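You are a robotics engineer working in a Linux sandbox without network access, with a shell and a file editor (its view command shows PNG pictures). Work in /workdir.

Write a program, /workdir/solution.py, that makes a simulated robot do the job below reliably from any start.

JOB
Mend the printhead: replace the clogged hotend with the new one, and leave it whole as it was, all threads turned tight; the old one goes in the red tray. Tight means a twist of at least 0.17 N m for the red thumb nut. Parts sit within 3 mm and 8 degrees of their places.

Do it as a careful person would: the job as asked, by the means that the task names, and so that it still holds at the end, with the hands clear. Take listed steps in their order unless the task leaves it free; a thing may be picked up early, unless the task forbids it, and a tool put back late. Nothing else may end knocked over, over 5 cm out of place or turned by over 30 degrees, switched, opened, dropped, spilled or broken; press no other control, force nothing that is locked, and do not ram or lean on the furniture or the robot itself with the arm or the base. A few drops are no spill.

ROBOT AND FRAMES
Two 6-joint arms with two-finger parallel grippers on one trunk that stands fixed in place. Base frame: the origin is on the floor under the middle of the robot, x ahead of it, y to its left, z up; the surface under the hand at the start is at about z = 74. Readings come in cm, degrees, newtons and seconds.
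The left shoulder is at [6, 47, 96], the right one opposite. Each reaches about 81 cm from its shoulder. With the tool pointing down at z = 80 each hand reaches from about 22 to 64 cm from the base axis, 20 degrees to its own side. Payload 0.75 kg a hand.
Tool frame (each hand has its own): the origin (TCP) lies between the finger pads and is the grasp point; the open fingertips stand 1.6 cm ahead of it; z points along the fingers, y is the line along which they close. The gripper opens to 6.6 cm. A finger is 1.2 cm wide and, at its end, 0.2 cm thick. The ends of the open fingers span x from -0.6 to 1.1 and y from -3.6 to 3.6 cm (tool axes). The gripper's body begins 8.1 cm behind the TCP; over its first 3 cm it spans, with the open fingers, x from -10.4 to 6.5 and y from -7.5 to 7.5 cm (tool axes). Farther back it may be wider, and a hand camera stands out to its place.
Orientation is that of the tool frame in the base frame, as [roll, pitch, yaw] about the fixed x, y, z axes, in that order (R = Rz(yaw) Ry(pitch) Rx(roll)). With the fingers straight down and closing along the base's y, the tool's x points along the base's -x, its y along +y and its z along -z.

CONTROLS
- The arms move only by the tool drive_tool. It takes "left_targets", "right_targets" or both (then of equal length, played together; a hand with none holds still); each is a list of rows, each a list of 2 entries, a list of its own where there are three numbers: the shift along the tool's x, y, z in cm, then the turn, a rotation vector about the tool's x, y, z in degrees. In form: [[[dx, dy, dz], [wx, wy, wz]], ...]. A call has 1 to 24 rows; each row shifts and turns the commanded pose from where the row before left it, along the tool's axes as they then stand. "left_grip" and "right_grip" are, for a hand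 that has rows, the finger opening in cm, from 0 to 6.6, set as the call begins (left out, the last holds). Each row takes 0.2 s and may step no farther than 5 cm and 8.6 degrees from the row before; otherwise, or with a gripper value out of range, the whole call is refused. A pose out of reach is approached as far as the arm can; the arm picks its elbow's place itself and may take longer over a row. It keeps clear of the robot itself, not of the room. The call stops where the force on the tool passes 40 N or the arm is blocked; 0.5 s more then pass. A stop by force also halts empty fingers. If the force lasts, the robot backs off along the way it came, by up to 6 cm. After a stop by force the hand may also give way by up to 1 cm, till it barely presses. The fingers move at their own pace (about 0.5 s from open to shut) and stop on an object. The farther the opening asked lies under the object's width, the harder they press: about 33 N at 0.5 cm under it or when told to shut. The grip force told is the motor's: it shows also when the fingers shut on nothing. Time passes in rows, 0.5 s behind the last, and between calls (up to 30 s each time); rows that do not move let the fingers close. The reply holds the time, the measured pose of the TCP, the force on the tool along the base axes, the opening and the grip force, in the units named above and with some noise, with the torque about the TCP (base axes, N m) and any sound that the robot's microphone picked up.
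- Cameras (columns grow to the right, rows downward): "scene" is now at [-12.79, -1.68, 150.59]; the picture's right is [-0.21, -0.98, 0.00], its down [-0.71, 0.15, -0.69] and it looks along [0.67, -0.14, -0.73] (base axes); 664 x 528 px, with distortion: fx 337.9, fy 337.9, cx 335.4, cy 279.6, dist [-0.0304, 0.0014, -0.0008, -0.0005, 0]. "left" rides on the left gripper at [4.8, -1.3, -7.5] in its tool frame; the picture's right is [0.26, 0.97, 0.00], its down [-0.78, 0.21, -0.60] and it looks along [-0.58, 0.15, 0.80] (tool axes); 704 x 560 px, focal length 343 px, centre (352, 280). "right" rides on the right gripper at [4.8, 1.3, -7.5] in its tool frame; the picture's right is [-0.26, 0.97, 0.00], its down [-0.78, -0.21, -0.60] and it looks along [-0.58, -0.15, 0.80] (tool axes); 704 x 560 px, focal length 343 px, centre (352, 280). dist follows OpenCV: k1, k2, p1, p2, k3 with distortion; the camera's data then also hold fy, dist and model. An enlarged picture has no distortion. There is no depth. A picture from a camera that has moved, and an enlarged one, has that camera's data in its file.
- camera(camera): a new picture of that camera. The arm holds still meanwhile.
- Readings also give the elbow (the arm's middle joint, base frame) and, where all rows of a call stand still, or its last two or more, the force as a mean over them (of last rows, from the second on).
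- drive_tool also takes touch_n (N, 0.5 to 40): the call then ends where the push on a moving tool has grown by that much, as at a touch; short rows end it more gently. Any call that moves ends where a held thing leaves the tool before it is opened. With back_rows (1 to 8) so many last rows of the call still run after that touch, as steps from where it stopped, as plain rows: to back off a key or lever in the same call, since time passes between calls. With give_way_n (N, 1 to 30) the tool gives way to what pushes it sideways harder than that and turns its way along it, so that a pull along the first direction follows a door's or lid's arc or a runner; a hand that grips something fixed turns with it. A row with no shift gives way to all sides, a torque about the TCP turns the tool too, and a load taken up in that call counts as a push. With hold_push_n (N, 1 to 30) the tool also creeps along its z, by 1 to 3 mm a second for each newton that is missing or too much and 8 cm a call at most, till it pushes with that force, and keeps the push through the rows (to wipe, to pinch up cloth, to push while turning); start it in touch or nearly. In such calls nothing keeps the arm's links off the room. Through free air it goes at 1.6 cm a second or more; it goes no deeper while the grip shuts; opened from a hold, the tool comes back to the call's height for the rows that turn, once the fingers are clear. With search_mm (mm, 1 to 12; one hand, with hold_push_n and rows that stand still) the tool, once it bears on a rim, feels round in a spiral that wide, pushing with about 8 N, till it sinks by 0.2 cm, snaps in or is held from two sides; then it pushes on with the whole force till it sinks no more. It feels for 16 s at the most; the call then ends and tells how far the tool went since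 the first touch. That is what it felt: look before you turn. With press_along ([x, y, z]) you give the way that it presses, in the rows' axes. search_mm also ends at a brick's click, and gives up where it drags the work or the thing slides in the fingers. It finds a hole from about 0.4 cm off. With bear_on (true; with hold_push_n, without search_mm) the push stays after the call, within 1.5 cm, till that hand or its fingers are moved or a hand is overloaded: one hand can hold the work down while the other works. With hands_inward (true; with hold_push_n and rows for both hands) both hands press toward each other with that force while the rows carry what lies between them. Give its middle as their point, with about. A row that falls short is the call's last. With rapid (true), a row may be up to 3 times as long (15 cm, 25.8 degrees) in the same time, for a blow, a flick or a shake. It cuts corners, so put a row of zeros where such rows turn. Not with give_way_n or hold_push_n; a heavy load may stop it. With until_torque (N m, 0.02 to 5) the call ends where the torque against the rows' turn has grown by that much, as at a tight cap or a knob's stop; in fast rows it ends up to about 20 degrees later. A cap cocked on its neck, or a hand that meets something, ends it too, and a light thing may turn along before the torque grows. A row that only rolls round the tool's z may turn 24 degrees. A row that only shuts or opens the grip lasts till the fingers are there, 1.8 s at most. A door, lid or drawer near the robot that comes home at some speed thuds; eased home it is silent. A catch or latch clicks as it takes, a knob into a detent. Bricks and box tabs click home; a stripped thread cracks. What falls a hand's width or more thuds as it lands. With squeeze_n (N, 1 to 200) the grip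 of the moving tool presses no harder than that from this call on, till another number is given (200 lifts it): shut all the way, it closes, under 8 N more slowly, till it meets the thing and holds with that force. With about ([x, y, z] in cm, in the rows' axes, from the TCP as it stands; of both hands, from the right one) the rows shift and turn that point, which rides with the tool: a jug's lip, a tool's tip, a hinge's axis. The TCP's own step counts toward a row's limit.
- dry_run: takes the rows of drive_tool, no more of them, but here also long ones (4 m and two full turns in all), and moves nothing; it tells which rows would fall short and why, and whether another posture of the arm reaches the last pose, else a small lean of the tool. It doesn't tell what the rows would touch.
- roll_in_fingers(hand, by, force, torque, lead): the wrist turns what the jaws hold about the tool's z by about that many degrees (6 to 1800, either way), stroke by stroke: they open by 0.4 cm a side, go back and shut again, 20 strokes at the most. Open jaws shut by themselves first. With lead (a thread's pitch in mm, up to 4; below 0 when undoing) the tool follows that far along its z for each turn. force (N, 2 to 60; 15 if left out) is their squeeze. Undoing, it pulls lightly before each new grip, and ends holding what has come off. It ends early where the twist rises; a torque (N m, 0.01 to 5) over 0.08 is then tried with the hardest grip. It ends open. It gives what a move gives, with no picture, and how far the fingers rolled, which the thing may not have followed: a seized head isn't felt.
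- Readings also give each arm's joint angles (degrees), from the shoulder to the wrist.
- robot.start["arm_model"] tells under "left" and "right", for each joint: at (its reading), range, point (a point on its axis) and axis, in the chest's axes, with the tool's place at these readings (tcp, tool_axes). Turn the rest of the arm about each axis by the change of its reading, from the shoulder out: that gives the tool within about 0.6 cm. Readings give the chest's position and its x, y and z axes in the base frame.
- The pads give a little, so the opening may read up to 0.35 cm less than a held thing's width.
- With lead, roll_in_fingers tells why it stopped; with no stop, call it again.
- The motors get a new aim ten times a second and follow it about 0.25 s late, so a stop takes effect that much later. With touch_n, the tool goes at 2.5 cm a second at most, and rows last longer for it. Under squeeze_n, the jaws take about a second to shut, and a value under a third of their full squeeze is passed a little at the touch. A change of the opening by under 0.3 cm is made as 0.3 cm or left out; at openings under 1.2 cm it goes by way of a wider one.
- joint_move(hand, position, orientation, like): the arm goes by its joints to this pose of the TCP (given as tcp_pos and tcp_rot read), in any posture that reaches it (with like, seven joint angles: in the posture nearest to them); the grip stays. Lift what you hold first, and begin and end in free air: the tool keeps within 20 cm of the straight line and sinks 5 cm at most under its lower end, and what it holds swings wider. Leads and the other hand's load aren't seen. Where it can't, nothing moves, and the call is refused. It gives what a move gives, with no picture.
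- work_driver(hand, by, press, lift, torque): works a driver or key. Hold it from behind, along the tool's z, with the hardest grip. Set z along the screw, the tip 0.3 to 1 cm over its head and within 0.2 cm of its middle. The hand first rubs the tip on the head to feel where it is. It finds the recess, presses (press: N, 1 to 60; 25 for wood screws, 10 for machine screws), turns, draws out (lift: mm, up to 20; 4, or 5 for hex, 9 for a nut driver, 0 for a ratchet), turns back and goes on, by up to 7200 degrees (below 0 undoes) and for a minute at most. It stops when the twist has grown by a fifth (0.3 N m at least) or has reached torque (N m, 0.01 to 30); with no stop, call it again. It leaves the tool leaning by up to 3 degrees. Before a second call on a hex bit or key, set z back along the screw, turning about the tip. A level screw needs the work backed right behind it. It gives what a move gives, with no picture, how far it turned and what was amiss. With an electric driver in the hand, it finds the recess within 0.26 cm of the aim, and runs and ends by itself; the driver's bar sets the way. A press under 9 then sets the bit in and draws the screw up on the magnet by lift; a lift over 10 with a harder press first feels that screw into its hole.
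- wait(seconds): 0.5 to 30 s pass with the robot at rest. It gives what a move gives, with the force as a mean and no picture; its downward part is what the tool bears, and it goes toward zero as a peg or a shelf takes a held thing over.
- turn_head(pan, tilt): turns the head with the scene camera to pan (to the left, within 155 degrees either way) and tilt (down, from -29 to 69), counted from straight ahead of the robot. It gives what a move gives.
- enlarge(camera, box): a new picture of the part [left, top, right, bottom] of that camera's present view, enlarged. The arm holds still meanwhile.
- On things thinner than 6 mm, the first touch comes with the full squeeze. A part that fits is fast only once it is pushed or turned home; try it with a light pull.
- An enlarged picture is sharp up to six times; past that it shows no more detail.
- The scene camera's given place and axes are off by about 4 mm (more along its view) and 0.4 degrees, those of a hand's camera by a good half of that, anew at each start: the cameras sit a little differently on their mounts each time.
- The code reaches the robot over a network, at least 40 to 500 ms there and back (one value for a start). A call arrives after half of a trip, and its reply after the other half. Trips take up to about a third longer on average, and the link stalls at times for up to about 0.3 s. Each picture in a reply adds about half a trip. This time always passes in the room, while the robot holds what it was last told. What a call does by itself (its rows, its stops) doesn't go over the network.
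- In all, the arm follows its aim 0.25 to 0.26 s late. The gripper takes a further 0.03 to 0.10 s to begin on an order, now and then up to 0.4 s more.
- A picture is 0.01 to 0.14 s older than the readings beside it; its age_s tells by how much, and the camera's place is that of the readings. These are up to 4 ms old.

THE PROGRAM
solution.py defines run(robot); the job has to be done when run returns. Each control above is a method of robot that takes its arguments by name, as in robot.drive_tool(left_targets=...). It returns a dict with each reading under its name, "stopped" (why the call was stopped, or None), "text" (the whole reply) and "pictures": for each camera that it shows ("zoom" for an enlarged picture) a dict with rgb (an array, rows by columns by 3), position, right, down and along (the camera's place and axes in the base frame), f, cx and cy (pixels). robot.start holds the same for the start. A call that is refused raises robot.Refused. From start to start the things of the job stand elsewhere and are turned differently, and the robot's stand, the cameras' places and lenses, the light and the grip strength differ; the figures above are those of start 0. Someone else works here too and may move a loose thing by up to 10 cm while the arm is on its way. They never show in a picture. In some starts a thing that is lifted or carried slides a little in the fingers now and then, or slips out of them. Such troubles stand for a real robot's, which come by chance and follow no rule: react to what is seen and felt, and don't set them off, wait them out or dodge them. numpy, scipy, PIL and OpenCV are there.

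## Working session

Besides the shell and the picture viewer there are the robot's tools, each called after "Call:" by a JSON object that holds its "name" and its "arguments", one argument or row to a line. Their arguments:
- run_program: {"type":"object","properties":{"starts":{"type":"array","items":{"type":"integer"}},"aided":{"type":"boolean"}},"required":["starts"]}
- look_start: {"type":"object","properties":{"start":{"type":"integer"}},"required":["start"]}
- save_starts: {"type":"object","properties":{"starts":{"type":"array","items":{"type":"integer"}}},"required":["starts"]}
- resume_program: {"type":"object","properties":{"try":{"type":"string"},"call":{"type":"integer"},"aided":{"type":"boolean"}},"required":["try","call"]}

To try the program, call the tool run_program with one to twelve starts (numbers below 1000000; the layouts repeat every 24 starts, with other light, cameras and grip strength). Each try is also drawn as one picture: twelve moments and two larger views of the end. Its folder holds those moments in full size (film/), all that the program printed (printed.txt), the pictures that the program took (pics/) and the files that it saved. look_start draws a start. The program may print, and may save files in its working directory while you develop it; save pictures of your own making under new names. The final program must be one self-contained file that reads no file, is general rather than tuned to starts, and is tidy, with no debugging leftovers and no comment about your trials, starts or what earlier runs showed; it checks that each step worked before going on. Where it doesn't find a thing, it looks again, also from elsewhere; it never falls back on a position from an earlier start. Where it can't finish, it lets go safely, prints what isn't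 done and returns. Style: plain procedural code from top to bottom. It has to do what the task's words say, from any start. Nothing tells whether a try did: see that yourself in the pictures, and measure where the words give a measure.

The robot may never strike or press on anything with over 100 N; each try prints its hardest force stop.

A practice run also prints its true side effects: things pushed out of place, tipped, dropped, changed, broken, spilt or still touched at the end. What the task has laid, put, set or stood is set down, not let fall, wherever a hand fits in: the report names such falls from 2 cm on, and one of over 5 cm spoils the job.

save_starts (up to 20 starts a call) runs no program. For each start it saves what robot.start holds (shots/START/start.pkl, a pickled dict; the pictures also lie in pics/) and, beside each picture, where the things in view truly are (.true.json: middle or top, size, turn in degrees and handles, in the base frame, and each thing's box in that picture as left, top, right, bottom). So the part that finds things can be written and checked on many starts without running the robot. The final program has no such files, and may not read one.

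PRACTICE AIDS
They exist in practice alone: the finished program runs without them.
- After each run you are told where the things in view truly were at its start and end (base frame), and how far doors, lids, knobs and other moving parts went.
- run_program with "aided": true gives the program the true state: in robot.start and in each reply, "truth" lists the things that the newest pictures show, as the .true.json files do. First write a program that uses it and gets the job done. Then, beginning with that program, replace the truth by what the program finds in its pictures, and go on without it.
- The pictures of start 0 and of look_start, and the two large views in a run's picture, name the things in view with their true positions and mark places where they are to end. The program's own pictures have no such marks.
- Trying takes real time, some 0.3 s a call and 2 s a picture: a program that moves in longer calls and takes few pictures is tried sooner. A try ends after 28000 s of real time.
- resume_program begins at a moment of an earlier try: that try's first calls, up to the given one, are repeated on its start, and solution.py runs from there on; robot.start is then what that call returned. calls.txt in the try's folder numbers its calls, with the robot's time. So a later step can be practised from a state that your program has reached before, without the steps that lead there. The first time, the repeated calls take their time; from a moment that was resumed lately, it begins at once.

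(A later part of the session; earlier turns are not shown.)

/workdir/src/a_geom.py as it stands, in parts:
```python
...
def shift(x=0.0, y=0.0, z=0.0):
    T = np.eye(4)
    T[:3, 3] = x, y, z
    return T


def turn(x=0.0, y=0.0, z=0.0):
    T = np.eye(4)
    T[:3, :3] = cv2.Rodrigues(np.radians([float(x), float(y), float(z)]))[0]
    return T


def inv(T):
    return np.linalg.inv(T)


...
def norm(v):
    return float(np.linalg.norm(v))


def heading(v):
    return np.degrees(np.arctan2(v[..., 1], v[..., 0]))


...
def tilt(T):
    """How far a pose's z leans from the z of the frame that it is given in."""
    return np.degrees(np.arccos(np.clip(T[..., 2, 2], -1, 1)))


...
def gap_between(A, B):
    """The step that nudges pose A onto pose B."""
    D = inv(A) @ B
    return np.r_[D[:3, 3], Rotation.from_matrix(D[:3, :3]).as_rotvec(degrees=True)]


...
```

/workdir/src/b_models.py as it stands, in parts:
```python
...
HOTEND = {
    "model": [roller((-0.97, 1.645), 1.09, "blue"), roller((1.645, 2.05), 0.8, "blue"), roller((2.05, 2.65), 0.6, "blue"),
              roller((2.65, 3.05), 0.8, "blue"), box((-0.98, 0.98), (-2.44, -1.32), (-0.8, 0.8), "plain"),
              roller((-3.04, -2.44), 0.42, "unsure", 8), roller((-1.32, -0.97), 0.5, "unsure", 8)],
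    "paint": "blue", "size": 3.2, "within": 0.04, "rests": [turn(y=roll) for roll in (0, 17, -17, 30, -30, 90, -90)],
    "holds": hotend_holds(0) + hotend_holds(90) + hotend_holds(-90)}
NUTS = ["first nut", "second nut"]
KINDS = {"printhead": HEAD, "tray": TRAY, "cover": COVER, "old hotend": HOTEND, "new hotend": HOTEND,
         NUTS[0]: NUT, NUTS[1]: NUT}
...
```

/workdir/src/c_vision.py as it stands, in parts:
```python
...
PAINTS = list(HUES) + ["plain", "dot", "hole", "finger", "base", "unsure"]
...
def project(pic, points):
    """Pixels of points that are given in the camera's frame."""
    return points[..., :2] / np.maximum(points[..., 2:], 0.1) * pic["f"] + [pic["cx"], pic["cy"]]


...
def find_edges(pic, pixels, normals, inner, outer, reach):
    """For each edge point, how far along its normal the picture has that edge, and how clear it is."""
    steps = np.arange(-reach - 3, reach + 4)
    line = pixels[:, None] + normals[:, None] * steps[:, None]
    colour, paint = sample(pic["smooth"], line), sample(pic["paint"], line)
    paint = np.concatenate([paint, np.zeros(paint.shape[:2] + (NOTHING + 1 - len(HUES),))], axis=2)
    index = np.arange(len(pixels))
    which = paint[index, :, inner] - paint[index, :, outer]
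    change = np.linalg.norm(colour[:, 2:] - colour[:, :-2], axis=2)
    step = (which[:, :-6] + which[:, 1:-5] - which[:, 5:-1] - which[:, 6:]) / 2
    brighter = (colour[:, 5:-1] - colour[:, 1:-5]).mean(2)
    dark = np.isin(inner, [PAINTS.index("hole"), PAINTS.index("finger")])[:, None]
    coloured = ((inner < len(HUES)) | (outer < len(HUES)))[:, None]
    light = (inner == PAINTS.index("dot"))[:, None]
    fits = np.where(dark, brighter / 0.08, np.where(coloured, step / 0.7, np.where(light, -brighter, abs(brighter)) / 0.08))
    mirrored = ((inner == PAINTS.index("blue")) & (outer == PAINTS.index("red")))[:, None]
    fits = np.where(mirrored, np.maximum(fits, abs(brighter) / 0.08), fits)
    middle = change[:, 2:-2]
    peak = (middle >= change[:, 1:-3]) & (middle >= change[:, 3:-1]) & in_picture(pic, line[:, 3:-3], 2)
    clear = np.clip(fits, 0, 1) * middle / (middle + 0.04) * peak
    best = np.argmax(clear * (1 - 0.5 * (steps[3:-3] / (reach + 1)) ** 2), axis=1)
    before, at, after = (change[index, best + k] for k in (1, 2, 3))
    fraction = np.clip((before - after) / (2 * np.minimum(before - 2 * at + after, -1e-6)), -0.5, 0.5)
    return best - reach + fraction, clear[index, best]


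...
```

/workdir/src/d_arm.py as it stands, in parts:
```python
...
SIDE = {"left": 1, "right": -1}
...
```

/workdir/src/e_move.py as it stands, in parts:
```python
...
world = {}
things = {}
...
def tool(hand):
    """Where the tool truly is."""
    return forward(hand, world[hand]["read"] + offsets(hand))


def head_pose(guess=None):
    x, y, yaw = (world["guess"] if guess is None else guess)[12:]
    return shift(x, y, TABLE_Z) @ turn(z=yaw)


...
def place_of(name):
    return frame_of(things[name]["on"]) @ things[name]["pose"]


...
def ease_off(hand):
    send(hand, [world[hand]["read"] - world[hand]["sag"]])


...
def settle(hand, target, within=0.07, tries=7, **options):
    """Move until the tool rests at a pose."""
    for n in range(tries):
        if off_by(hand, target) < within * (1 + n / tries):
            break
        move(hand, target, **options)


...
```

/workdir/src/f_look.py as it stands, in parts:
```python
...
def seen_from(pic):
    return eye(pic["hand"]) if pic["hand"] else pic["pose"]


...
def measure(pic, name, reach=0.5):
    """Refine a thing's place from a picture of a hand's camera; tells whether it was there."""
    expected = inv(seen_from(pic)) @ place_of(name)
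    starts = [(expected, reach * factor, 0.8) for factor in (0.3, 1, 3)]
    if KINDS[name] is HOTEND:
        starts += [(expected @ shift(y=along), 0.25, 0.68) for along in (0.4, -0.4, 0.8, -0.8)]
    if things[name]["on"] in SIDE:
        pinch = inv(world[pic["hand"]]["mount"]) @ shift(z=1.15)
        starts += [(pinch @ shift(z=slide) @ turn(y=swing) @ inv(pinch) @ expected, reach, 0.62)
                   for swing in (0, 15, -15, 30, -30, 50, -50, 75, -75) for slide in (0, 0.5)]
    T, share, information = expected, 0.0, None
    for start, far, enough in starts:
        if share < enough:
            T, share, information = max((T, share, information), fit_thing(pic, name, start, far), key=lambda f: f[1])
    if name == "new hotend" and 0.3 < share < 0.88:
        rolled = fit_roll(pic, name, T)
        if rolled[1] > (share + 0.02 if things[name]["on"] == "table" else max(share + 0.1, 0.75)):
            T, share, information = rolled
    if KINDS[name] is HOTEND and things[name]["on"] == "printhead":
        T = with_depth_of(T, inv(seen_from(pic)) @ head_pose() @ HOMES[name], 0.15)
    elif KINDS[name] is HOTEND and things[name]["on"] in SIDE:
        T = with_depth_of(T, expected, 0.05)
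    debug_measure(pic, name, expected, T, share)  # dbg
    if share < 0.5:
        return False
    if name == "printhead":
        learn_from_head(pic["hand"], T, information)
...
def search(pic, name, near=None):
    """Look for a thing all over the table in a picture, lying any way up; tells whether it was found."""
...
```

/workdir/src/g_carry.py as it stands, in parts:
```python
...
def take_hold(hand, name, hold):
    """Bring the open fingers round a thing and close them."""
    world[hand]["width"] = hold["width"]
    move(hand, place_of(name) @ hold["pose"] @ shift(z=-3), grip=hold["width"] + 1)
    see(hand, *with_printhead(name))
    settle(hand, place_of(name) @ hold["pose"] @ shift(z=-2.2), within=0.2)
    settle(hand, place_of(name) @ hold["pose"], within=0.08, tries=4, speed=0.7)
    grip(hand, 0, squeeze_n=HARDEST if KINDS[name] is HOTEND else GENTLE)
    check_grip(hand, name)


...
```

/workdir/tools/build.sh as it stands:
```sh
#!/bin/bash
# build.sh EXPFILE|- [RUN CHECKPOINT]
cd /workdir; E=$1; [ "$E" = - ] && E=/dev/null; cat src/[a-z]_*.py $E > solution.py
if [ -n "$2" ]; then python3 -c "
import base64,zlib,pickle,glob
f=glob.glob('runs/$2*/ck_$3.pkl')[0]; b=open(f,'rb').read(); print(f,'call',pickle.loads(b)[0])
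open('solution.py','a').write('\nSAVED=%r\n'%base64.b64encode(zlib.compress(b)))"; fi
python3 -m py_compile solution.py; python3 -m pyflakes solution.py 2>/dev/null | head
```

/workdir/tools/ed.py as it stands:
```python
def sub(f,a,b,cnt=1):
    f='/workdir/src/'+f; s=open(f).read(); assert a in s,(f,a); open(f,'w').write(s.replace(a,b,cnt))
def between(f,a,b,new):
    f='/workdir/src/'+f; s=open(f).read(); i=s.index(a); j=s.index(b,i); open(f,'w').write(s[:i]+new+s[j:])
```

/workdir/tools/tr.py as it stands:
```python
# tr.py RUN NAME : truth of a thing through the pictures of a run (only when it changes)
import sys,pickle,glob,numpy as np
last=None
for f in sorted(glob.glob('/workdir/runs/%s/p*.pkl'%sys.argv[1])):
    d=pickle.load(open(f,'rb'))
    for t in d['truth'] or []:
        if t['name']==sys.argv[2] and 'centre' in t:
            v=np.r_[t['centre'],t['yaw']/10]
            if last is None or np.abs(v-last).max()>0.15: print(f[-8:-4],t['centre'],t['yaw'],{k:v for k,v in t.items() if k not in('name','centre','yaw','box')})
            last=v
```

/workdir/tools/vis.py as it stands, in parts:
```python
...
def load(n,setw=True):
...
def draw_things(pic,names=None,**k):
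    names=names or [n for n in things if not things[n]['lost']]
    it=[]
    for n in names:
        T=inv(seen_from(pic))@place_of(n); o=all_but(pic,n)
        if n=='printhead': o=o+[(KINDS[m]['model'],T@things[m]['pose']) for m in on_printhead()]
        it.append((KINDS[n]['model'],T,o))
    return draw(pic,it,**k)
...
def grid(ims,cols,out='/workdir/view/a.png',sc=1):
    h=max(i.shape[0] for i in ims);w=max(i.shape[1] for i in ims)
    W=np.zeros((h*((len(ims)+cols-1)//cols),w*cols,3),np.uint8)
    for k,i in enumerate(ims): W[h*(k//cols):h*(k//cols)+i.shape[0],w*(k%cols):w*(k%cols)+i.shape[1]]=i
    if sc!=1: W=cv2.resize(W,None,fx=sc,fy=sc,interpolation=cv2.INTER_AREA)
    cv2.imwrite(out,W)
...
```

```bash
cd /workdir && python3 tools/tr.py 024_start31 "clogged hotend" | cut -c1-80; cat > /tmp/d7.py <<'EOF'
exec(open('/workdir/tools/vis.py').read())
def debug_measure(pic,name,e,T,share): print('   ->',name,share,gap_between(e,T))
_ft=fit_thing
def fit_thing(pic,name,T,reach):
    r=_ft(pic,name,T,reach)
    if 'hotend' in name: print('     try',gap_between(E0,T).round(1),reach,'got',gap_between(E0,r[0]).round(1),round(r[1],2))
    return r
ims=[]
d,pic=load('024_start31/p041'); P0=things['old hotend']['pose'].copy()
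for n in ('p041','p042'):
    d,pic=load('024_start31/'+n); things['old hotend']['pose']=P0.copy()
    E0=inv(seen_from(pic))@place_of('old hotend')
    def dr():
        im=draw_things(pic,['old hotend'],sc=2); u=project(pic,E0[:3,3])*2; h=int(pic['f']/E0[2,3]*4.2*2)
        return cv2.resize(cv2.getRectSubPix(im,(2*h,2*h),tuple(u)),(500,500))
    ims.append(dr()); measure(pic,'old hotend'); ims.append(dr())
grid(ims,2)
EOF
python3 /tmp/d7.py
```

```text
p001 [41.3, 10.6, 77.4] -68.0 {'size': [2.2, 6.1, 2.2], 'tilt': 0, 'foot_top_z':
p026 [41.4, 10.5, 77.4] -67.0 {'size': [2.2, 6.1, 2.2], 'tilt': 0, 'foot_top_z':
p040 [41.3, 10.5, 80.5] -68.0 {'size': [2.2, 6.1, 2.2], 'tilt': 1, 'foot_top_z':
p041 [39.5, -6.3, 79.5] -97.0 {'size': [2.2, 6.1, 2.2], 'tilt': 1, 'foot_top_z':
p042 [39.6, -8.1, 79.4] -92.0 {'size': [2.2, 6.1, 2.2], 'tilt': 44, 'foot_top_z'
p043 [29.4, 18.2, 80.9] -62.0 {'size': [2.2, 6.1, 2.2], 'tilt': 14, 'foot_top_z'
p044 [29.5, 17.9, 75.1] -90.0 {'size': [2.2, 6.1, 2.2], 'tilt': 4, 'foot_top_z':
p047 [29.5, 17.8, 78.3] -90.0 {'size': [2.2, 6.1, 2.2], 'tilt': 5, 'foot_top_z':
p048 [39.4, -6.0, 79.7] 142.0 {'size': [2.2, 6.1, 2.2], 'tilt': 1, 'foot_top_z':
p049 [39.2, -6.2, 78.7] 127.0 {'size': [2.2, 6.1, 2.2], 'tilt': 2, 'foot_top_z':
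p050 [39.4, -6.0, 75.5] 127.0 {'size': [2.2, 6.1, 2.2], 'tilt': 19, 'foot_top_z'
     try [-0.  0. -0. -0.  0.  0.] 0.15 got [ 0.  -0.  -0.  -0.3 -0.   0.1] 0.53
     try [-0.  0. -0. -0.  0.  0.] 0.5 got [ 0.   0.1 -0.  -1.9 -1.1  0.3] 0.49
     try [-0.  0. -0. -0.  0.  0.] 1.5 got [ 0.   0.2  0.  -4.1 -3.4  0.6] 0.53
     try [-0.   0.4  0.  -0.   0.   0. ] 0.25 got [ 0.   0.3 -0.1 -3.6 -1.9  0.4] 0.49
     try [-0.  -0.4 -0.  -0.   0.   0. ] 0.25 got [-0.  -0.5 -0.  -0.8  1.6 -0.2] 0.38
     try [-0.   0.8 -0.  -0.   0.   0. ] 0.25 got [ 0.1  1.  -0.1  1.7 -1.3  0.7] 0.42
     try [-0.  -0.8 -0.  -0.   0.   0. ] 0.25 got [-0.  -0.8 -0.  -1.3 -0.4  0.3] 0.37
     try [-0.  0. -0. -0.  0.  0.] 0.5 got [ 0.   0.1 -0.  -1.9 -1.1  0.3] 0.49
     try [ 0.1  0.1 -0.5 -0.   0.   0. ] 0.5 got [-0.  -0.1 -0.3  0.4  5.   0.3] 0.35
     try [  0.    0.   -0.  -14.8  -0.5  -2.6] 0.5 got [  0.    0.1   0.  -13.6   4.8  -2.4] 0.41
     try [  0.1   0.1  -0.5 -14.8  -0.5  -2.6] 0.5 got [  0.1   0.   -0.4 -14.2  -3.2  -1.1] 0.33
     try [-0.  -0.   0.  14.8  0.5  2.6] 0.5 got [ 0.   0.  -0.  14.7  2.3  0.5] 0.29
     try [ 0.1  0.  -0.5 14.8  0.5  2.6] 0.5 got [ 0.  -0.1 -0.5 15.1  2.9  2. ] 0.42
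     try [  0.    0.   -0.1 -29.5  -0.9  -5.2] 0.5 got [  0.1   0.    0.  -30.2  -5.8  -1.4] 0.44
     try [  0.1   0.1  -0.6 -29.5  -0.9  -5.2] 0.5 got [  0.2  -0.1  -0.4 -29.2  -2.4  -3.3] 0.51
     try [-0.  -0.1  0.1 29.5  0.9  5.2] 0.5 got [ 0.1  0.  -0.2 27.7  0.2  2.6] 0.2
     try [ 0.1  0.  -0.4 29.5  0.9  5.2] 0.5 got [ 0.  -0.  -0.6 28.6 -0.2  4.9] 0.32
     try [  0.    0.   -0.1 -49.2  -1.5  -8.7] 0.5 got [  0.   -0.   -0.1 -48.    1.6  -9.3] 0.37
     try [  0.1   0.1  -0.6 -49.2  -1.5  -8.7] 0.5 got [  0.2   0.   -0.5 -48.4  -3.2  -5. ] 0.44
     try [-0.  -0.1  0.1 49.2  1.5  8.7] 0.5 got [-0.1 -0.1  0.3 48.3  1.4  8.4] 0.23
     try [ 0.1 -0.  -0.4 49.2  1.5  8.7] 0.5 got [ 0.2 -0.1 -0.5 48.9  0.5  5.7] 0.29
     try [  0.   -0.   -0.2 -73.8  -2.3 -13.1] 0.5 got [  0.1   0.2  -0.5 -73.6  -0.6 -14.7] 0.41
     try [  0.1   0.   -0.7 -73.8  -2.3 -13.1] 0.5 got [  0.2   0.2  -0.8 -74.7  -5.9 -10.8] 0.4
     try [-0.  -0.2  0.1 73.8  2.3 13.1] 0.5 got [-0.1 -0.3  0.1 73.   1.3 12.1] 0.24
     try [ 0.1 -0.1 -0.4 73.8  2.3 13.1] 0.5 got [ 0.  -0.3 -0.4 74.6  5.2 14.1] 0.26
   -> old hotend 0.5283018867924528 [ 0.01 -0.01 -0.01 -0.31 -0.03  0.06]
     try [ 0. -0.  0.  0.  0.  0.] 0.15 got [-0.  -0.1  0.1 -0.8 -0.4  0.3] 0.54
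     try [ 0. -0.  0.  0.  0.  0.] 0.5 got [-0.   0.1  0.  -2.4 -0.2  0.5] 0.57
     try [ 0. -0.  0.  0.  0.  0.] 1.5 got [-0.   0.1 -0.  -2.6  2.1  0.1] 0.54
     try [0.  0.4 0.  0.  0.  0. ] 0.25 got [-0.   0.2 -0.  -4.5  0.9  0.3] 0.58
     try [ 0.  -0.4  0.   0.   0.   0. ] 0.25 got [-0.  -0.5  0.1  0.7  2.  -0.5] 0.46
     try [0.  0.8 0.  0.  0.  0. ] 0.25 got [-0.   1.  -0.1  1.7  3.2  1.4] 0.73
   -> old hotend 0.7288135593220338 [-0.03  1.03 -0.12  1.73  3.18  1.41]
```

View /workdir/view/a.png

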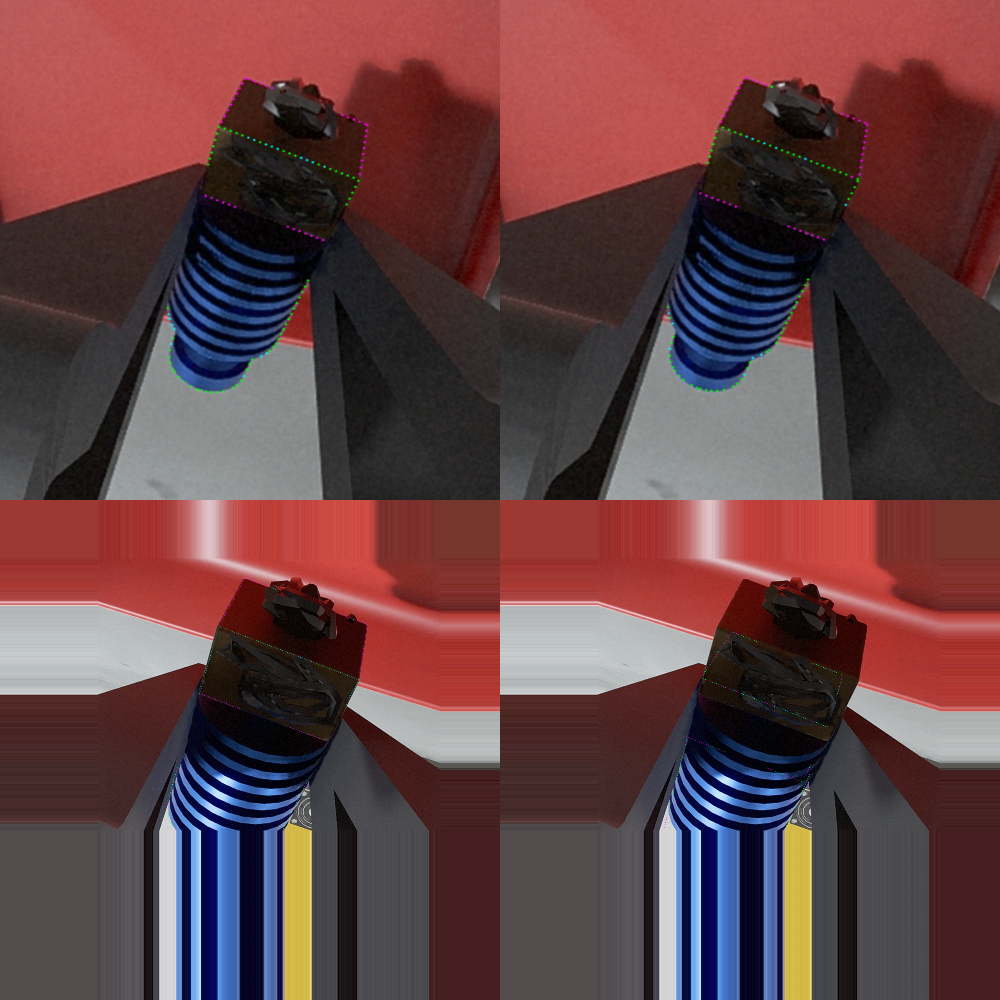

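```bash
cd /workdir && cat tools/reg.py; cat > /tmp/e3.py <<'EOF'
exec(open('/workdir/tools/ed.py').read())
sub('c_vision.py','''    mirrored = ((inner == PAINTS.index("blue")) & (outer == PAINTS.index("red")))[:, None]''','''    mirrored = (np.isin(inner, [PAINTS.index("blue"), PAINTS.index("plain")]) & (outer == PAINTS.index("red")))[:, None]''')
between('f_look.py','''    starts = [(expected, reach * factor, 0.8)''','''    if name == "new hotend" and 0.3''','''    starts = [(expected, reach * factor, 0.8) for factor in (0.3, 1, 3)]
    if KINDS[name] is HOTEND:
        starts += [(expected @ shift(y=along), 0.25, 0.68) for along in (0.4, -0.4, 0.8, -0.8)]
    if things[name]["on"] in SIDE:
        pinch = inv(world[pic["hand"]]["mount"]) @ shift(z=1.15)
        starts += [(pinch @ shift(z=slide) @ turn(y=swing) @ inv(pinch) @ expected, reach, 0.62)
                   for swing in (0, 15, -15, 30, -30, 50, -50, 75, -75) for slide in (0, 0.5)]

    def merit(result):
        return result[1] - min(0.12, 0.08 * norm(gap_between(expected, result[0]) * [1, 1, 1, 0.06, 0.03, 0.06]))

    T, share, information = expected, 0.0, None
    for start, far, enough in starts:
        if merit((T, share)) < enough - 0.03:
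            T, share, information = max((T, share, information), fit_thing(pic, name, start, far), key=merit)
''')
sub('g_carry.py','''    settle(hand, place_of(name) @ hold["pose"], within=0.08, tries=4, speed=0.7)
''','''    settle(hand, place_of(name) @ hold["pose"], within=0.08, tries=4, speed=0.7)
    ease_off(hand)
''')
EOF
python3 /tmp/e3.py; python3 /tmp/d7.py
```

```text
exec(open('/workdir/tools/vis.py').read())
import time,collections
log=lambda *a:None
res=collections.defaultdict(list)
last=[None]
def debug_measure(pic,name,expected,T,share): last[0]=(share,gap_between(expected,T))
for run in sys.argv[1:]:
  for f in sorted(glob.glob('/workdir/runs/%s/p*.pkl'%run)):
    d,pic=load(f)
    if not pic['hand']: continue
    for t in things.values(): t.setdefault('rough',False)
    out=''
    for name in things:
        if things[name]['lost']: continue
        P=place_of(name)[:3,3]
        u=project(pic,apply(inv(seen_from(pic)),P))
        if not in_picture(pic,u,60) or norm(P-tool(pic['hand'])[:3,3])>14: continue
        if name!='printhead' and norm(u-[352,280])>250: continue
        t0=time.time(); ok=measure(pic,name); s,g=last[0]
        out+=' | %s(%s) %.2f d%.2f a%.0f %.1fs'%(name[:6],things[name]['on'][:1],s,norm(g[:3]),norm(g[3:]),time.time()-t0)
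    print(f[-19:-4],out,flush=True)
     try [-0.  0. -0. -0.  0.  0.] 0.15 got [ 0.   0.  -0.  -0.1 -0.1  0.1] 0.77
     try [-0.  0. -0. -0.  0.  0.] 0.5 got [ 0.   0.  -0.  -0.2 -0.1  0. ] 0.75
     try [-0.  0. -0. -0.  0.  0.] 1.5 got [ 0.  -0.   0.  -0.9 -0.4  0.1] 0.7
   -> old hotend 0.7706422018348624 [ 0.01 -0.01 -0.01 -0.14 -0.1   0.09]
     try [ 0. -0.  0.  0.  0.  0.] 0.15 got [-0.  -0.   0.1  1.1  0.2  1. ] 0.78
     try [ 0. -0.  0.  0.  0.  0.] 0.5 got [-0.  -0.   0.  -4.1 -0.4  0.3] 0.77
     try [ 0. -0.  0.  0.  0.  0.] 1.5 got [-0.  -0.   0.  -4.1 -0.4  0.3] 0.76
   -> old hotend 0.7755102040816326 [-0.03 -0.04  0.12  1.1   0.24  1.01]
```

```bash
cd /workdir && cat > tools/reg.py <<'EOF'
# re-measure the pictures of runs with the present code; prints where the result differs from the log
exec(open('/workdir/tools/vis.py').read())
import re
log=lambda *a:None
last=[None]
def debug_measure(pic,name,expected,T,share): last[0]=(share,gap_between(expected,T))
only=None; n=0
for g in sys.argv[1:]:
  if g.startswith('='): only=g[1:]; continue
  for run in sorted(glob.glob('/workdir/runs/'+g)):
    todo={};p=None
    for l in open(run+'/log.txt'):
        m=re.search(r'\[(p\d+)\]',l)
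        if m: p=m.group(1); todo[p]=[]
        if 'guess' in l: p=None
        m=re.search(r'measure (.*) (table|printhead|left|right) ([\d.]+) innov \[(.*?)\]',l)
        if m and p and (not only or only in m.group(1)): todo[p].append((m.group(1),float(m.group(3)),np.array(m.group(4).split(),float)))
    for p,items in list(todo.items())[:130]:
        if not items: continue
        d,pic=load(run+'/'+p+'.pkl')
        if only and len(items)==1 and things[items[0][0]]['on']=='printhead' or only and pic['f']<800 and not things['printhead']['lost'] and norm((head_pose()-tool(pic['hand']))[:2,3])<8: measure(pic,'printhead')
        for name,share,innov in items:
            measure(pic,name); s,g=last[0]; n+=1
            if norm((g-innov)[:3])>0.15 or norm((g-innov)[3:5 if name in NUTS else 6])>4 or s<0.6:
                tr=[(t['tilt'],t['yaw']) for t in d['truth'] or [] if 'centre' in t and 'tilt' in t and norm(np.array(t['centre'])-place_of(name)[:3,3])<1.5 and t['name'][-3:]==name[-3:]]
                print(run[-11:],p,name,things[name]['on'],'was %.2f'%share,innov.round(1),'now %.2f'%s,g.round(1),'tilt %.0f yaw %.0f'%(tilt(place_of(name)),heading(place_of(name)[:3,0])),tr,flush=True)
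print(n,'measures')
EOF
(OMP_NUM_THREADS=1 python3 tools/reg.py '02[01]_*' '022_*' > /tmp/r1.txt & OMP_NUM_THREADS=1 python3 tools/reg.py '02[34]_*' > /tmp/r2.txt; wait); cat /tmp/r1.txt /tmp/r2.txt | sed -e 's/  */ /g' | cut -c1-200
```

```text
/020_start0 p046 old hotend table was 0.40 [ 0.3 0.2 -0.2 0.5 -84.7 -0. ] now 0.79 [ 0.2 0.2 0. -1. -19.1 -0.2] tilt 19 yaw -164 [(19, -164.0)]
/020_start0 p058 old hotend table was 0.58 [ 0.4 -0.2 -0.2 -0.9 14.8 0.1] now 0.81 [ 0.4 -0. 0.1 0.7 15.8 0.1] tilt 16 yaw 120 [(19, 121.0)]
/020_start0 p069 cover table was 0.05 [ 0. 0.3 -0. 1.4 1.6 -0.4] now 0.02 [-0. -0. 0. 0. -0.2 0. ] tilt 0 yaw -120 []
/020_start0 p085 printhead printhead was 0.30 [ 0.2 -0.2 -0.2 -0.1 -0.9 -0.7] now 0.30 [ 0.3 -0.2 -0.2 -0. -1. -0.7] tilt 0 yaw -52 []
/020_start8 p003 printhead printhead was 0.99 [-0.3 -2. -0.1 -3.7 4.1 0.6] now 0.32 [-0.3 -0.4 -0.1 -3.2 4.1 0.4] tilt 0 yaw -67 []
/020_start8 p041 old hotend table was 0.78 [ 0.2 0. -0.1 0.3 15. -0.4] now 0.73 [ 0.2 0. -0.2 1.3 -6. -0.9] tilt 6 yaw -61 [(16, -60.0)]
/020_start8 p048 new hotend table was 0.04 [-0.3 0. 0. -0. 0.3 -0.4] now 0.03 [-0.1 0. -0. 0. 0.9 -0.6] tilt 1 yaw 60 []
/020_start8 p054 new hotend table was 0.80 [ -0.4 -0.2 -0.2 -0.4 -12.1 0.7] now 0.77 [ -0.3 -0.2 -0.2 -0.6 -12.7 0.4] tilt 17 yaw 60 [(165, -119.0)]
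/020_start8 p079 printhead printhead was 0.01 [-1.2 -0. -0.6 1. 7.4 -1.4] now 0.00 [-0. 0. 0. 0. 0. -0.] tilt 0 yaw -64 []
021_start21 p051 old hotend table was 0.53 [ -0.4 -0.2 -0.1 -3.1 -14. 0.5] now 0.59 [-0.4 -0.2 -0.1 -2.7 8.9 -0. ] tilt 9 yaw -114 [(15, -114.0)]
021_start21 p058 new hotend left was 0.68 [ -0. -0. 0.2 6.3 -82.2 -3.9] now 0.63 [-0. -0.1 0.2 5.6 -2.6 0.8] tilt 7 yaw -91 [(11, -92.0)]
021_start22 p046 old hotend table was 0.64 [-0.4 0. -0.1 0.4 -6.1 -0.8] now 0.76 [-0.3 0.1 -0.2 0.5 -0.1 -0.6] tilt 1 yaw -89 [(15, -89.0)]
/021_start3 p036 cover table was 0.13 [0. 0. 0.2 0.9 0.7 0.1] now 0.14 [0. 0. 0.2 0.9 0.8 0. ] tilt 0 yaw -120 []
/022_start3 p057 cover table was 0.10 [ 0. -0.2 0.1 -0.5 -4.4 -1.8] now 0.10 [ 0. -0.2 0. -0.4 -4.5 -1.9] tilt 0 yaw -120 []
/022_start3 p060 cover left was 0.61 [ 0.1 -0.3 -0. 12.6 -0.4 -1.1] now 0.59 [ 0.1 -0. -0.1 3.2 -0.2 -1. ] tilt 54 yaw -121 [(57, -120.0)]
/022_start3 p061 cover left was 0.64 [ -0. 0.3 -0.2 -16.1 0.1 0.8] now 0.61 [-0. 0.2 -0.1 -3.4 -0.1 0.7] tilt 59 yaw -89 [(72, -89.0)]
/022_start3 p062 cover table was 0.59 [-0. -0.1 0.1 -1.6 0.2 1. ] now 0.59 [-0. -0.1 0.1 -1.5 0.2 0.9] tilt 56 yaw -60 [(56, -60.0)]
770 measures
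023_start21 p059 new hotend left was 0.56 [-0. 0. 0. 0.2 2.7 -1.2] now 0.56 [ 0. 0. 0. -0.1 -0. -0.1] tilt 0 yaw -91 [(4, -90.0)]
023_start26 p046 old hotend table was 0.75 [ 0.5 0. -0.1 0.2 20.3 0.3] now 0.74 [ 0.5 0. -0. 0.4 -1.4 0.3] tilt 2 yaw -127 [(21, -128.0)]
023_start28 p046 old hotend table was 0.77 [ 0.3 -0. 0. -0.2 18.4 -0.2] now 0.56 [ 0.2 0. 0. -0.5 -1.3 -4.1] tilt 1 yaw -69 [(19, -66.0)]
023_start28 p048 new hotend table was 0.10 [-0.1 0.9 -0.1 1. 2.2 0.5] now 0.09 [-0.1 0.3 -0. -0.5 -0.3 1.2] tilt 4 yaw 144 []
023_start29 p007 printhead printhead was 0.99 [-1.9 -0.7 -0.1 -1.4 3.4 1.5] now 0.31 [-0.5 -0.7 -0.1 -1.1 1.5 1.1] tilt 0 yaw -109 []
023_start29 p051 old hotend table was 0.57 [-0.4 0. -0.1 0.1 2.9 0.1] now 0.73 [-0.4 0. -0. -0.5 -8.3 0.1] tilt 9 yaw -26 [(21, -25.0)]
023_start29 p076 first nut table was 0.00 [ 0. 0. 0. 0. -0. -0.] now 0.00 [-0. 0. 0. 0. -0. -0.] tilt 0 yaw 0 []
023_start29 p079 first nut table was 0.69 [-0. 0.1 0.1 -0. 0. 0. ] now 0.73 [-0. -0.1 0. -0. 0. -0. ] tilt 88 yaw -72 [(90, 111.0)]
024_start30 p051 old hotend table was 0.73 [-0.3 0. -0.1 0.6 -0.7 -0.4] now 0.92 [ -0.3 0. -0.1 0.9 -14.6 -0.4] tilt 14 yaw 177 [(15, 177.0)]
024_start31 p041 old hotend left was 0.62 [ 0.2 -0.1 -0.5 -45. -3.4 -4.7] now 0.77 [ 0. -0. -0. -0.1 -0.1 0.1] tilt 0 yaw -97 [(1, -97.0)]
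024_start31 p042 old hotend left was 0.61 [ 0. 0.2 -0.2 -34.9 -4. -2.8] now 0.62 [-0.1 -0.1 0.1 0.1 -5.3 0.9] tilt 6 yaw -97 [(44, -92.0)]
024_start31 p067 first nut table was 0.00 [-0. -0. 0. -0. -0. -0.] now 0.00 [ 0. 0. 0. -0. -0. -0.] tilt 0 yaw 0 []
024_start33 p051 old hotend table was 0.68 [ 0.4 0.1 -0.2 -3.9 19.2 -0.5] now 0.61 [ 0.4 0.1 -0.2 -3.6 0.2 0.1] tilt 5 yaw -2 [(15, -1.0)]
024_start36 p051 tray table was 0.96 [ 0.1 0.3 0.1 4.1 -0.1 -0.4] now 0.96 [ 0.1 0.3 -0.1 0.3 0.2 -0.1] tilt 0 yaw 72 [(0, -108.0)]
024_start36 p053 old hotend table was 0.60 [ 0.4 -0.1 -0.1 -5.1 15.3 -1.2] now 0.54 [ 0.4 0.1 -0.2 2.4 -9.1 -1.5] tilt 9 yaw -65 [(21, -63.0)]
1296 measures
```

```bash
cd /workdir && cat > /tmp/e4.py <<'EOF'
exec(open('/workdir/tools/ed.py').read())
sub('f_look.py','''    if KINDS[name] is HOTEND:
        starts += [(expected @ shift(y=along)''','''    if KINDS[name] is HOTEND and things[name]["on"] == "table":
        starts += [(expected @ shift(x=0.35 * way) @ turn(y=18 * way), 0.15, 0.8) for way in (1, -1)]
    if KINDS[name] is HOTEND:
        starts += [(expected @ shift(y=along)''')
EOF
python3 /tmp/e4.py; (OMP_NUM_THREADS=1 python3 tools/reg.py =hotend '02[01]_*' > /tmp/r1.txt & OMP_NUM_THREADS=1 python3 tools/reg.py =hotend '02[34]_*' > /tmp/r2.txt; wait); cat /tmp/r1.txt /tmp/r2.txt | grep table | sed -e 's/  */ /g' | cut -c1-200; tools/build.sh -
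```

```text
/020_start0 p046 old hotend table was 0.40 [ 0.3 0.2 -0.2 0.5 -84.7 -0. ] now 0.79 [ 0.2 0.2 0. -1. -19.1 -0.2] tilt 19 yaw -164 [(19, -164.0)]
/020_start0 p058 old hotend table was 0.58 [ 0.4 -0.2 -0.2 -0.9 14.8 0.1] now 0.81 [ 0.4 -0. 0.1 0.7 15.8 0.1] tilt 16 yaw 120 [(19, 121.0)]
/020_start8 p048 new hotend table was 0.04 [-0.3 0. 0. -0. 0.3 -0.4] now 0.03 [-0.1 0. -0. 0. 0.9 -0.6] tilt 1 yaw 60 []
/020_start8 p054 new hotend table was 0.80 [ -0.4 -0.2 -0.2 -0.4 -12.1 0.7] now 0.77 [ -0.3 -0.2 -0.2 -0.6 -12.7 0.4] tilt 17 yaw 60 [(165, -119.0)]
021_start21 p051 old hotend table was 0.53 [ -0.4 -0.2 -0.1 -3.1 -14. 0.5] now 0.89 [ -0.4 0.1 -0. 0.5 -15. -0.1] tilt 15 yaw -114 [(15, -114.0)]
021_start22 p046 old hotend table was 0.64 [-0.4 0. -0.1 0.4 -6.1 -0.8] now 0.86 [ -0.4 0. -0.1 -0.1 -15.2 -0.6] tilt 15 yaw -89 [(15, -89.0)]
023_start28 p048 new hotend table was 0.10 [-0.1 0.9 -0.1 1. 2.2 0.5] now 0.09 [-0.1 0.3 -0. -0.5 -0.3 1.2] tilt 4 yaw 144 []
023_start29 p051 old hotend table was 0.57 [-0.4 0. -0.1 0.1 2.9 0.1] now 0.90 [ -0.4 -0. -0. 0.5 -21.2 0.2] tilt 22 yaw -26 [(21, -25.0)]
024_start30 p051 old hotend table was 0.73 [-0.3 0. -0.1 0.6 -0.7 -0.4] now 0.92 [ -0.3 0. -0.1 0.9 -14.6 -0.4] tilt 14 yaw 177 [(15, 177.0)]
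024_start31 p050 old hotend table was 0.69 [ 0.3 0. -0.1 1.6 4.8 -0.6] now 0.86 [ 0.3 0. 0. 0.3 17.4 -0.1] tilt 18 yaw 127 [(19, 127.0)]
024_start35 p043 old hotend table was 0.67 [-0.2 0. 0. 0.4 -2.6 0.5] now 0.83 [ -0.2 -0. 0. 0.2 -17.6 0.8] tilt 18 yaw -114 [(19, -114.0)]
024_start36 p053 old hotend table was 0.60 [ 0.4 -0.1 -0.1 -5.1 15.3 -1.2] now 0.86 [ 0.4 0. -0. 0.5 20.1 0.1] tilt 20 yaw -63 [(21, -63.0)]
```

Call:
{"name": "run_program", "arguments": {
  "starts": [37,38,39,40,41,42,43,44],
  "aided": true
}}

```text
start 37: the program ran to its end; ended at 498 s after 262 calls; force stops 0; side effects: none; picture: runs/025_start37/film.png
truly, at the start (base frame, cm): printhead middle [30.8, 0.3, 77.1], turned -73.0 degrees; new hotend middle [44.3, 20.8, 75.7], turned 142.0 degrees; fan cover middle [30.7, 0.3, 78.1], turned -73.0 degrees; red thumb nut middle [31.2, 3.7, 80.6], turned -73.0 degrees; red thumb nut middle [33.0, -2.2, 80.6], turned -73.0 degrees; clogged hotend middle [29.9, 0.1, 77.4], turned -73.0 degrees; red tray top [47.2, -16.9, 74.4], turned -84.0 degrees; red tray middle [47.2, -16.9, 75.2], turned -84.0 degrees; spares board middle [47.5, 32.8, 75.1], turned -96.0 degrees
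truly, at the end (base frame, cm): printhead middle [31.1, 0.3, 77.1], turned -70.0 degrees; new hotend middle [44.3, 20.8, 75.7], turned 142.0 degrees; fan cover middle [47.8, 10.7, 76.3], turned -60.0 degrees; red thumb nut middle [41.9, 3.1, 75.1], turned -41.0 degrees; red thumb nut middle [34.0, -11.7, 75.1], turned -48.0 degrees; clogged hotend middle [50.7, -21.2, 76.1], turned -125.0 degrees; red tray top [47.2, -17.0, 74.4], turned -83.0 degrees; spares board middle [47.5, 32.8, 75.1], turned -96.0 degrees; red tray middle [47.2, -17.0, 75.2], turned -83.0 degrees; orange t-shirt middle [61.1, -57.2, 77.6], its own corners (two of the hem, then the upper outer ends) [[61.6, -65.1, 74.5], [60.7, -57.9, 74.5], [70.9, -52.2, 74.5], [53.4, -62.7, 74.5]], the middle of its top edge [63.4, -48.8, 74.9], 21% lying open
Trying again: the tray is not where it was.
Trying again: the old hotend slipped out of the fingers.
Trying again: no hand can take the old hotend to its place.
Trying again: no hand can take the old hotend to its place.
Trying again: the old hotend is not where it was.
Trying again: no hand can take the old hotend to its place.
Stopped: it went wrong too often. Not done: put the old hotend in the tray, fit the new hotend, fit the cover, tighten the first nut, tighten the second nut, put the printhead back, check the tray.

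start 38: the program ran to its end; ended at 729 s after 458 calls; force stops 0; side effects: none; picture: runs/025_start38/film.png
truly, at the start (base frame, cm): printhead middle [39.6, -1.2, 77.1], turned -131.0 degrees; new hotend middle [50.8, 27.2, 75.7], turned -136.0 degrees; fan cover middle [39.5, -1.1, 78.1], turned -131.0 degrees; red thumb nut middle [42.7, 0.2, 80.6], turned -131.0 degrees; red thumb nut middle [38.7, -4.5, 80.6], turned -131.0 degrees; clogged hotend middle [38.9, -0.6, 77.4], turned -131.0 degrees; red tray top [49.5, -19.5, 74.4], turned -103.0 degrees; red tray middle [49.5, -19.5, 75.2], turned -103.0 degrees; spares board middle [47.2, 27.7, 75.1], turned -111.0 degrees
truly, at the end (base frame, cm): printhead middle [39.4, -2.1, 77.1], turned -133.0 degrees; new hotend middle [38.7, -1.5, 77.4], turned -133.0 degrees; fan cover middle [39.3, -2.1, 78.1], turned -132.0 degrees; red thumb nut middle [42.5, -0.8, 80.6], turned 61.0 degrees; red thumb nut middle [38.3, -5.3, 80.6], turned 31.0 degrees; clogged hotend middle [49.7, -19.6, 75.5], turned -164.0 degrees; red tray top [49.7, -19.4, 74.4], turned -103.0 degrees; spares board middle [47.3, 27.6, 75.1], turned -111.0 degrees; red tray middle [49.7, -19.4, 75.2], turned -103.0 degrees
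Trying again: the left hand met something.
Trying again: the left hand met something.
Trying again: the cover is not where it was.
The printhead is mended.

start 39: the program ran to its end; ended at 757 s after 417 calls; force stops 0; side effects: none; picture: runs/025_start39/film.png
truly, at the start (base frame, cm): printhead middle [32.9, 3.2, 77.1], turned -83.0 degrees; new hotend middle [46.6, 14.2, 75.2], turned 57.0 degrees; fan cover middle [32.7, 3.2, 78.1], turned -83.0 degrees; red thumb nut middle [33.9, 6.4, 80.6], turned -83.0 degrees; red thumb nut middle [34.6, 0.3, 80.6], turned -83.0 degrees; clogged hotend middle [31.9, 3.1, 77.4], turned -83.0 degrees; red tray top [43.9, -12.9, 74.4], turned -90.0 degrees; red tray middle [43.9, -12.9, 75.2], turned -90.0 degrees; spares board middle [39.1, 30.9, 75.1], turned -90.0 degrees
truly, at the end (base frame, cm): printhead middle [32.7, 3.6, 77.1], turned -82.0 degrees; new hotend middle [31.8, 3.5, 77.4], turned -82.0 degrees; fan cover middle [32.6, 3.7, 78.1], turned -82.0 degrees; red thumb nut middle [33.6, 6.9, 80.6], turned 105.0 degrees; red thumb nut middle [34.5, 0.8, 80.6], turned 86.0 degrees; clogged hotend middle [44.1, -13.0, 75.5], turned -105.0 degrees; red tray top [43.9, -12.9, 74.4], turned -90.0 degrees; spares board middle [39.2, 30.9, 75.1], turned -90.0 degrees; red tray middle [43.9, -12.9, 75.2], turned -90.0 degrees; orange t-shirt middle [61.1, -57.2, 77.6], its own corners (two of the hem, then the upper outer ends) [[61.5, -65.1, 74.5], [60.7, -57.9, 74.5], [70.9, -52.3, 74.5], [53.4, -62.7, 74.5]], the middle of its top edge [63.3, -48.8, 74.9], 21% lying open
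The printhead is mended.

start 40: the program ran to its end; ended at 724 s after 516 calls; force stops 0; side effects: none; picture: runs/025_start40/film.png
truly, at the start (base frame, cm): printhead middle [42.3, 6.1, 77.1], turned -66.0 degrees; new hotend middle [37.2, 31.8, 75.7], turned 26.0 degrees; fan cover middle [42.2, 6.0, 78.1], turned -66.0 degrees; red thumb nut middle [42.3, 9.5, 80.6], turned -66.0 degrees; red thumb nut middle [44.9, 3.8, 80.6], turned -66.0 degrees; clogged hotend middle [41.4, 5.7, 77.4], turned -66.0 degrees; red tray top [51.5, -17.8, 74.4], turned -65.0 degrees; spares board middle [38.1, 32.6, 75.1], turned -89.0 degrees; red tray middle [51.5, -17.8, 75.2], turned -65.0 degrees
truly, at the end (base frame, cm): printhead middle [41.9, 5.9, 77.1], turned -65.0 degrees; new hotend middle [41.0, 5.6, 77.4], turned -65.0 degrees; fan cover middle [41.8, 5.8, 78.1], turned -65.0 degrees; red thumb nut middle [41.8, 9.3, 80.6], turned -149.0 degrees; red thumb nut middle [44.4, 3.7, 80.6], turned 119.0 degrees; clogged hotend middle [51.8, -17.5, 75.5], turned -139.0 degrees; red tray top [51.6, -17.8, 74.4], turned -65.0 degrees; spares board middle [38.1, 32.6, 75.1], turned -89.0 degrees; red tray middle [51.6, -17.8, 75.2], turned -65.0 degrees
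Trying again: the first nut has shifted in the fingers.
Trying again: the first nut has shifted in the fingers.
The printhead is mended.

start 41: the program ran to its end; ended at 827 s after 461 calls; force stops 0; side effects: none; picture: runs/025_start41/film.png
truly, at the start (base frame, cm): printhead middle [40.9, -0.7, 77.1], turned -73.0 degrees; new hotend middle [39.2, 24.6, 75.7], turned 42.0 degrees; fan cover middle [40.8, -0.8, 78.1], turned -73.0 degrees; red thumb nut middle [41.4, 2.6, 80.6], turned -73.0 degrees; red thumb nut middle [43.2, -3.3, 80.6], turned -73.0 degrees; clogged hotend middle [40.0, -1.0, 77.4], turned -73.0 degrees; red tray top [51.2, -18.3, 74.4], turned -95.0 degrees; red tray middle [51.2, -18.3, 75.2], turned -95.0 degrees; spares board middle [44.2, 29.2, 75.1], turned -80.0 degrees
truly, at the end (base frame, cm): printhead middle [40.1, -0.6, 77.1], turned -77.0 degrees; new hotend middle [39.2, -0.9, 77.4], turned -76.0 degrees; fan cover middle [40.0, -0.7, 78.1], turned -77.0 degrees; red thumb nut middle [40.8, 2.7, 80.6], turned 108.0 degrees; red thumb nut middle [42.2, -3.3, 80.6], turned 124.0 degrees; clogged hotend middle [51.2, -18.0, 75.5], turned -95.0 degrees; red tray top [51.2, -18.3, 74.4], turned -95.0 degrees; spares board middle [44.2, 29.2, 75.1], turned -80.0 degrees; red tray middle [51.2, -18.3, 75.2], turned -95.0 degrees
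The printhead is mended.

start 42: the program ran to its end; ended at 680 s after 442 calls; force stops 0; side effects: none; picture: runs/025_start42/film.png
truly, at the start (base frame, cm): printhead middle [45.4, 6.4, 77.1], turned -77.0 degrees; new hotend middle [46.6, 29.2, 75.7], turned 124.0 degrees; fan cover middle [45.2, 6.4, 78.1], turned -77.0 degrees; red thumb nut middle [46.1, 9.8, 80.6], turned -77.0 degrees; red thumb nut middle [47.4, 3.7, 80.6], turned -77.0 degrees; clogged hotend middle [44.4, 6.2, 77.4], turned -77.0 degrees; red tray top [42.6, -11.3, 74.4], turned -110.0 degrees; spares board middle [39.6, 37.1, 75.1], turned -96.0 degrees; red tray middle [42.6, -11.3, 75.2], turned -110.0 degrees; printhead leaflet middle [70.8, 2.3, 87.3], turned -97.0 degrees
truly, at the end (base frame, cm): printhead middle [44.5, 6.7, 77.1], turned -79.0 degrees; new hotend middle [43.6, 6.5, 77.4], turned -79.0 degrees; fan cover middle [44.5, 6.7, 78.1], turned -79.0 degrees; red thumb nut middle [45.3, 10.0, 80.6], turned 82.0 degrees; red thumb nut middle [46.5, 3.9, 80.6], turned 112.0 degrees; clogged hotend middle [43.1, -8.6, 75.5], turned -155.0 degrees; red tray top [42.6, -11.3, 74.4], turned -110.0 degrees; spares board middle [39.6, 37.1, 75.1], turned -96.0 degrees; orange t-shirt middle [61.1, -47.2, 77.6], its own corners (two of the hem, then the upper outer ends) [[61.5, -55.1, 74.5], [60.7, -47.9, 74.5], [70.9, -42.3, 74.5], [53.4, -52.7, 74.5]], the middle of its top edge [63.3, -38.8, 74.9], 21% lying open; laundry bin middle [62.0, -47.5, 78.2], turned 0.0 degrees; red tray middle [42.6, -11.3, 75.2], turned -110.0 degrees
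The printhead is mended.

start 43: the program ran to its end; ended at 658 s after 485 calls; force stops 0; side effects: none; picture: runs/025_start43/film.png
truly, at the start (base frame, cm): printhead middle [46.3, 8.0, 77.1], turned -96.0 degrees; new hotend middle [47.8, 35.0, 75.7], turned -151.0 degrees; fan cover middle [46.2, 8.1, 78.1], turned -96.0 degrees; red thumb nut middle [48.0, 11.0, 80.6], turned -96.0 degrees; red thumb nut middle [47.4, 4.8, 80.6], turned -96.0 degrees; clogged hotend middle [45.4, 8.1, 77.4], turned -96.0 degrees; red tray top [46.3, -13.2, 74.4], turned -64.0 degrees; red tray middle [46.3, -13.2, 75.2], turned -64.0 degrees; spares board middle [44.1, 36.1, 75.1], turned -77.0 degrees
truly, at the end (base frame, cm): printhead middle [45.6, 8.5, 77.1], turned -95.0 degrees; new hotend middle [44.7, 8.7, 77.4], turned -95.0 degrees; fan cover middle [45.5, 8.5, 78.1], turned -95.0 degrees; red thumb nut middle [47.2, 11.5, 80.6], turned 83.0 degrees; red thumb nut middle [46.7, 5.3, 80.6], turned 95.0 degrees; clogged hotend middle [46.3, -13.2, 75.5], turned 71.0 degrees; red tray top [46.4, -13.1, 74.4], turned -64.0 degrees; spares board middle [44.6, 35.9, 75.1], turned -77.0 degrees; red tray middle [46.4, -13.1, 75.2], turned -64.0 degrees
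Trying again: something lies under the first nut.
The printhead is mended.

start 44: the program ran to its end; ended at 339 s after 205 calls; force stops 0; side effects: none; picture: runs/025_start44/film.png
truly, at the start (base frame, cm): printhead middle [37.6, 8.5, 77.1], turned -110.0 degrees; new hotend middle [51.0, 26.8, 75.7], turned 29.0 degrees; fan cover middle [37.5, 8.5, 78.1], turned -110.0 degrees; red thumb nut middle [40.0, 10.9, 80.6], turned -110.0 degrees; red thumb nut middle [37.8, 5.1, 80.6], turned -110.0 degrees; clogged hotend middle [36.7, 8.8, 77.4], turned -110.0 degrees; red tray top [44.8, -12.9, 74.4], turned -125.0 degrees; spares board middle [43.9, 35.5, 75.1], turned -89.0 degrees; red tray middle [44.8, -12.9, 75.2], turned -125.0 degrees
truly, at the end (base frame, cm): printhead middle [37.6, 8.5, 77.1], turned -110.0 degrees; new hotend middle [51.1, 26.7, 75.7], turned 29.0 degrees; fan cover middle [45.0, 37.7, 76.9], turned -90.0 degrees; red thumb nut middle [51.3, 12.5, 75.1], turned -82.0 degrees; red thumb nut middle [41.6, 27.7, 75.7], turned -53.0 degrees; clogged hotend middle [36.7, 8.8, 77.4], turned -110.0 degrees; red tray top [44.8, -12.9, 74.4], turned -125.0 degrees; red tray middle [44.8, -12.9, 75.2], turned -125.0 degrees
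Trying again: the left hand met something.
Trying again: the left hand met something.
Trying again: the left hand met something.
Trying again: the left hand met something.
Trying again: the left hand met something.
Trying again: the left hand met something.
Stopped: it went wrong too often. Not done: put the old hotend in the tray, fit the new hotend, fit the cover, tighten the first nut, tighten the second nut, put the printhead back, check the tray.
Trying again: the left hand met something.
Trying again: the left hand met something.
Trying again: the left hand met something.
Trying again: the left hand met something.
Trying again: the left hand met something.
Trying again: the left hand met something.
The hands could not be drawn clear: it went wrong too often.
```

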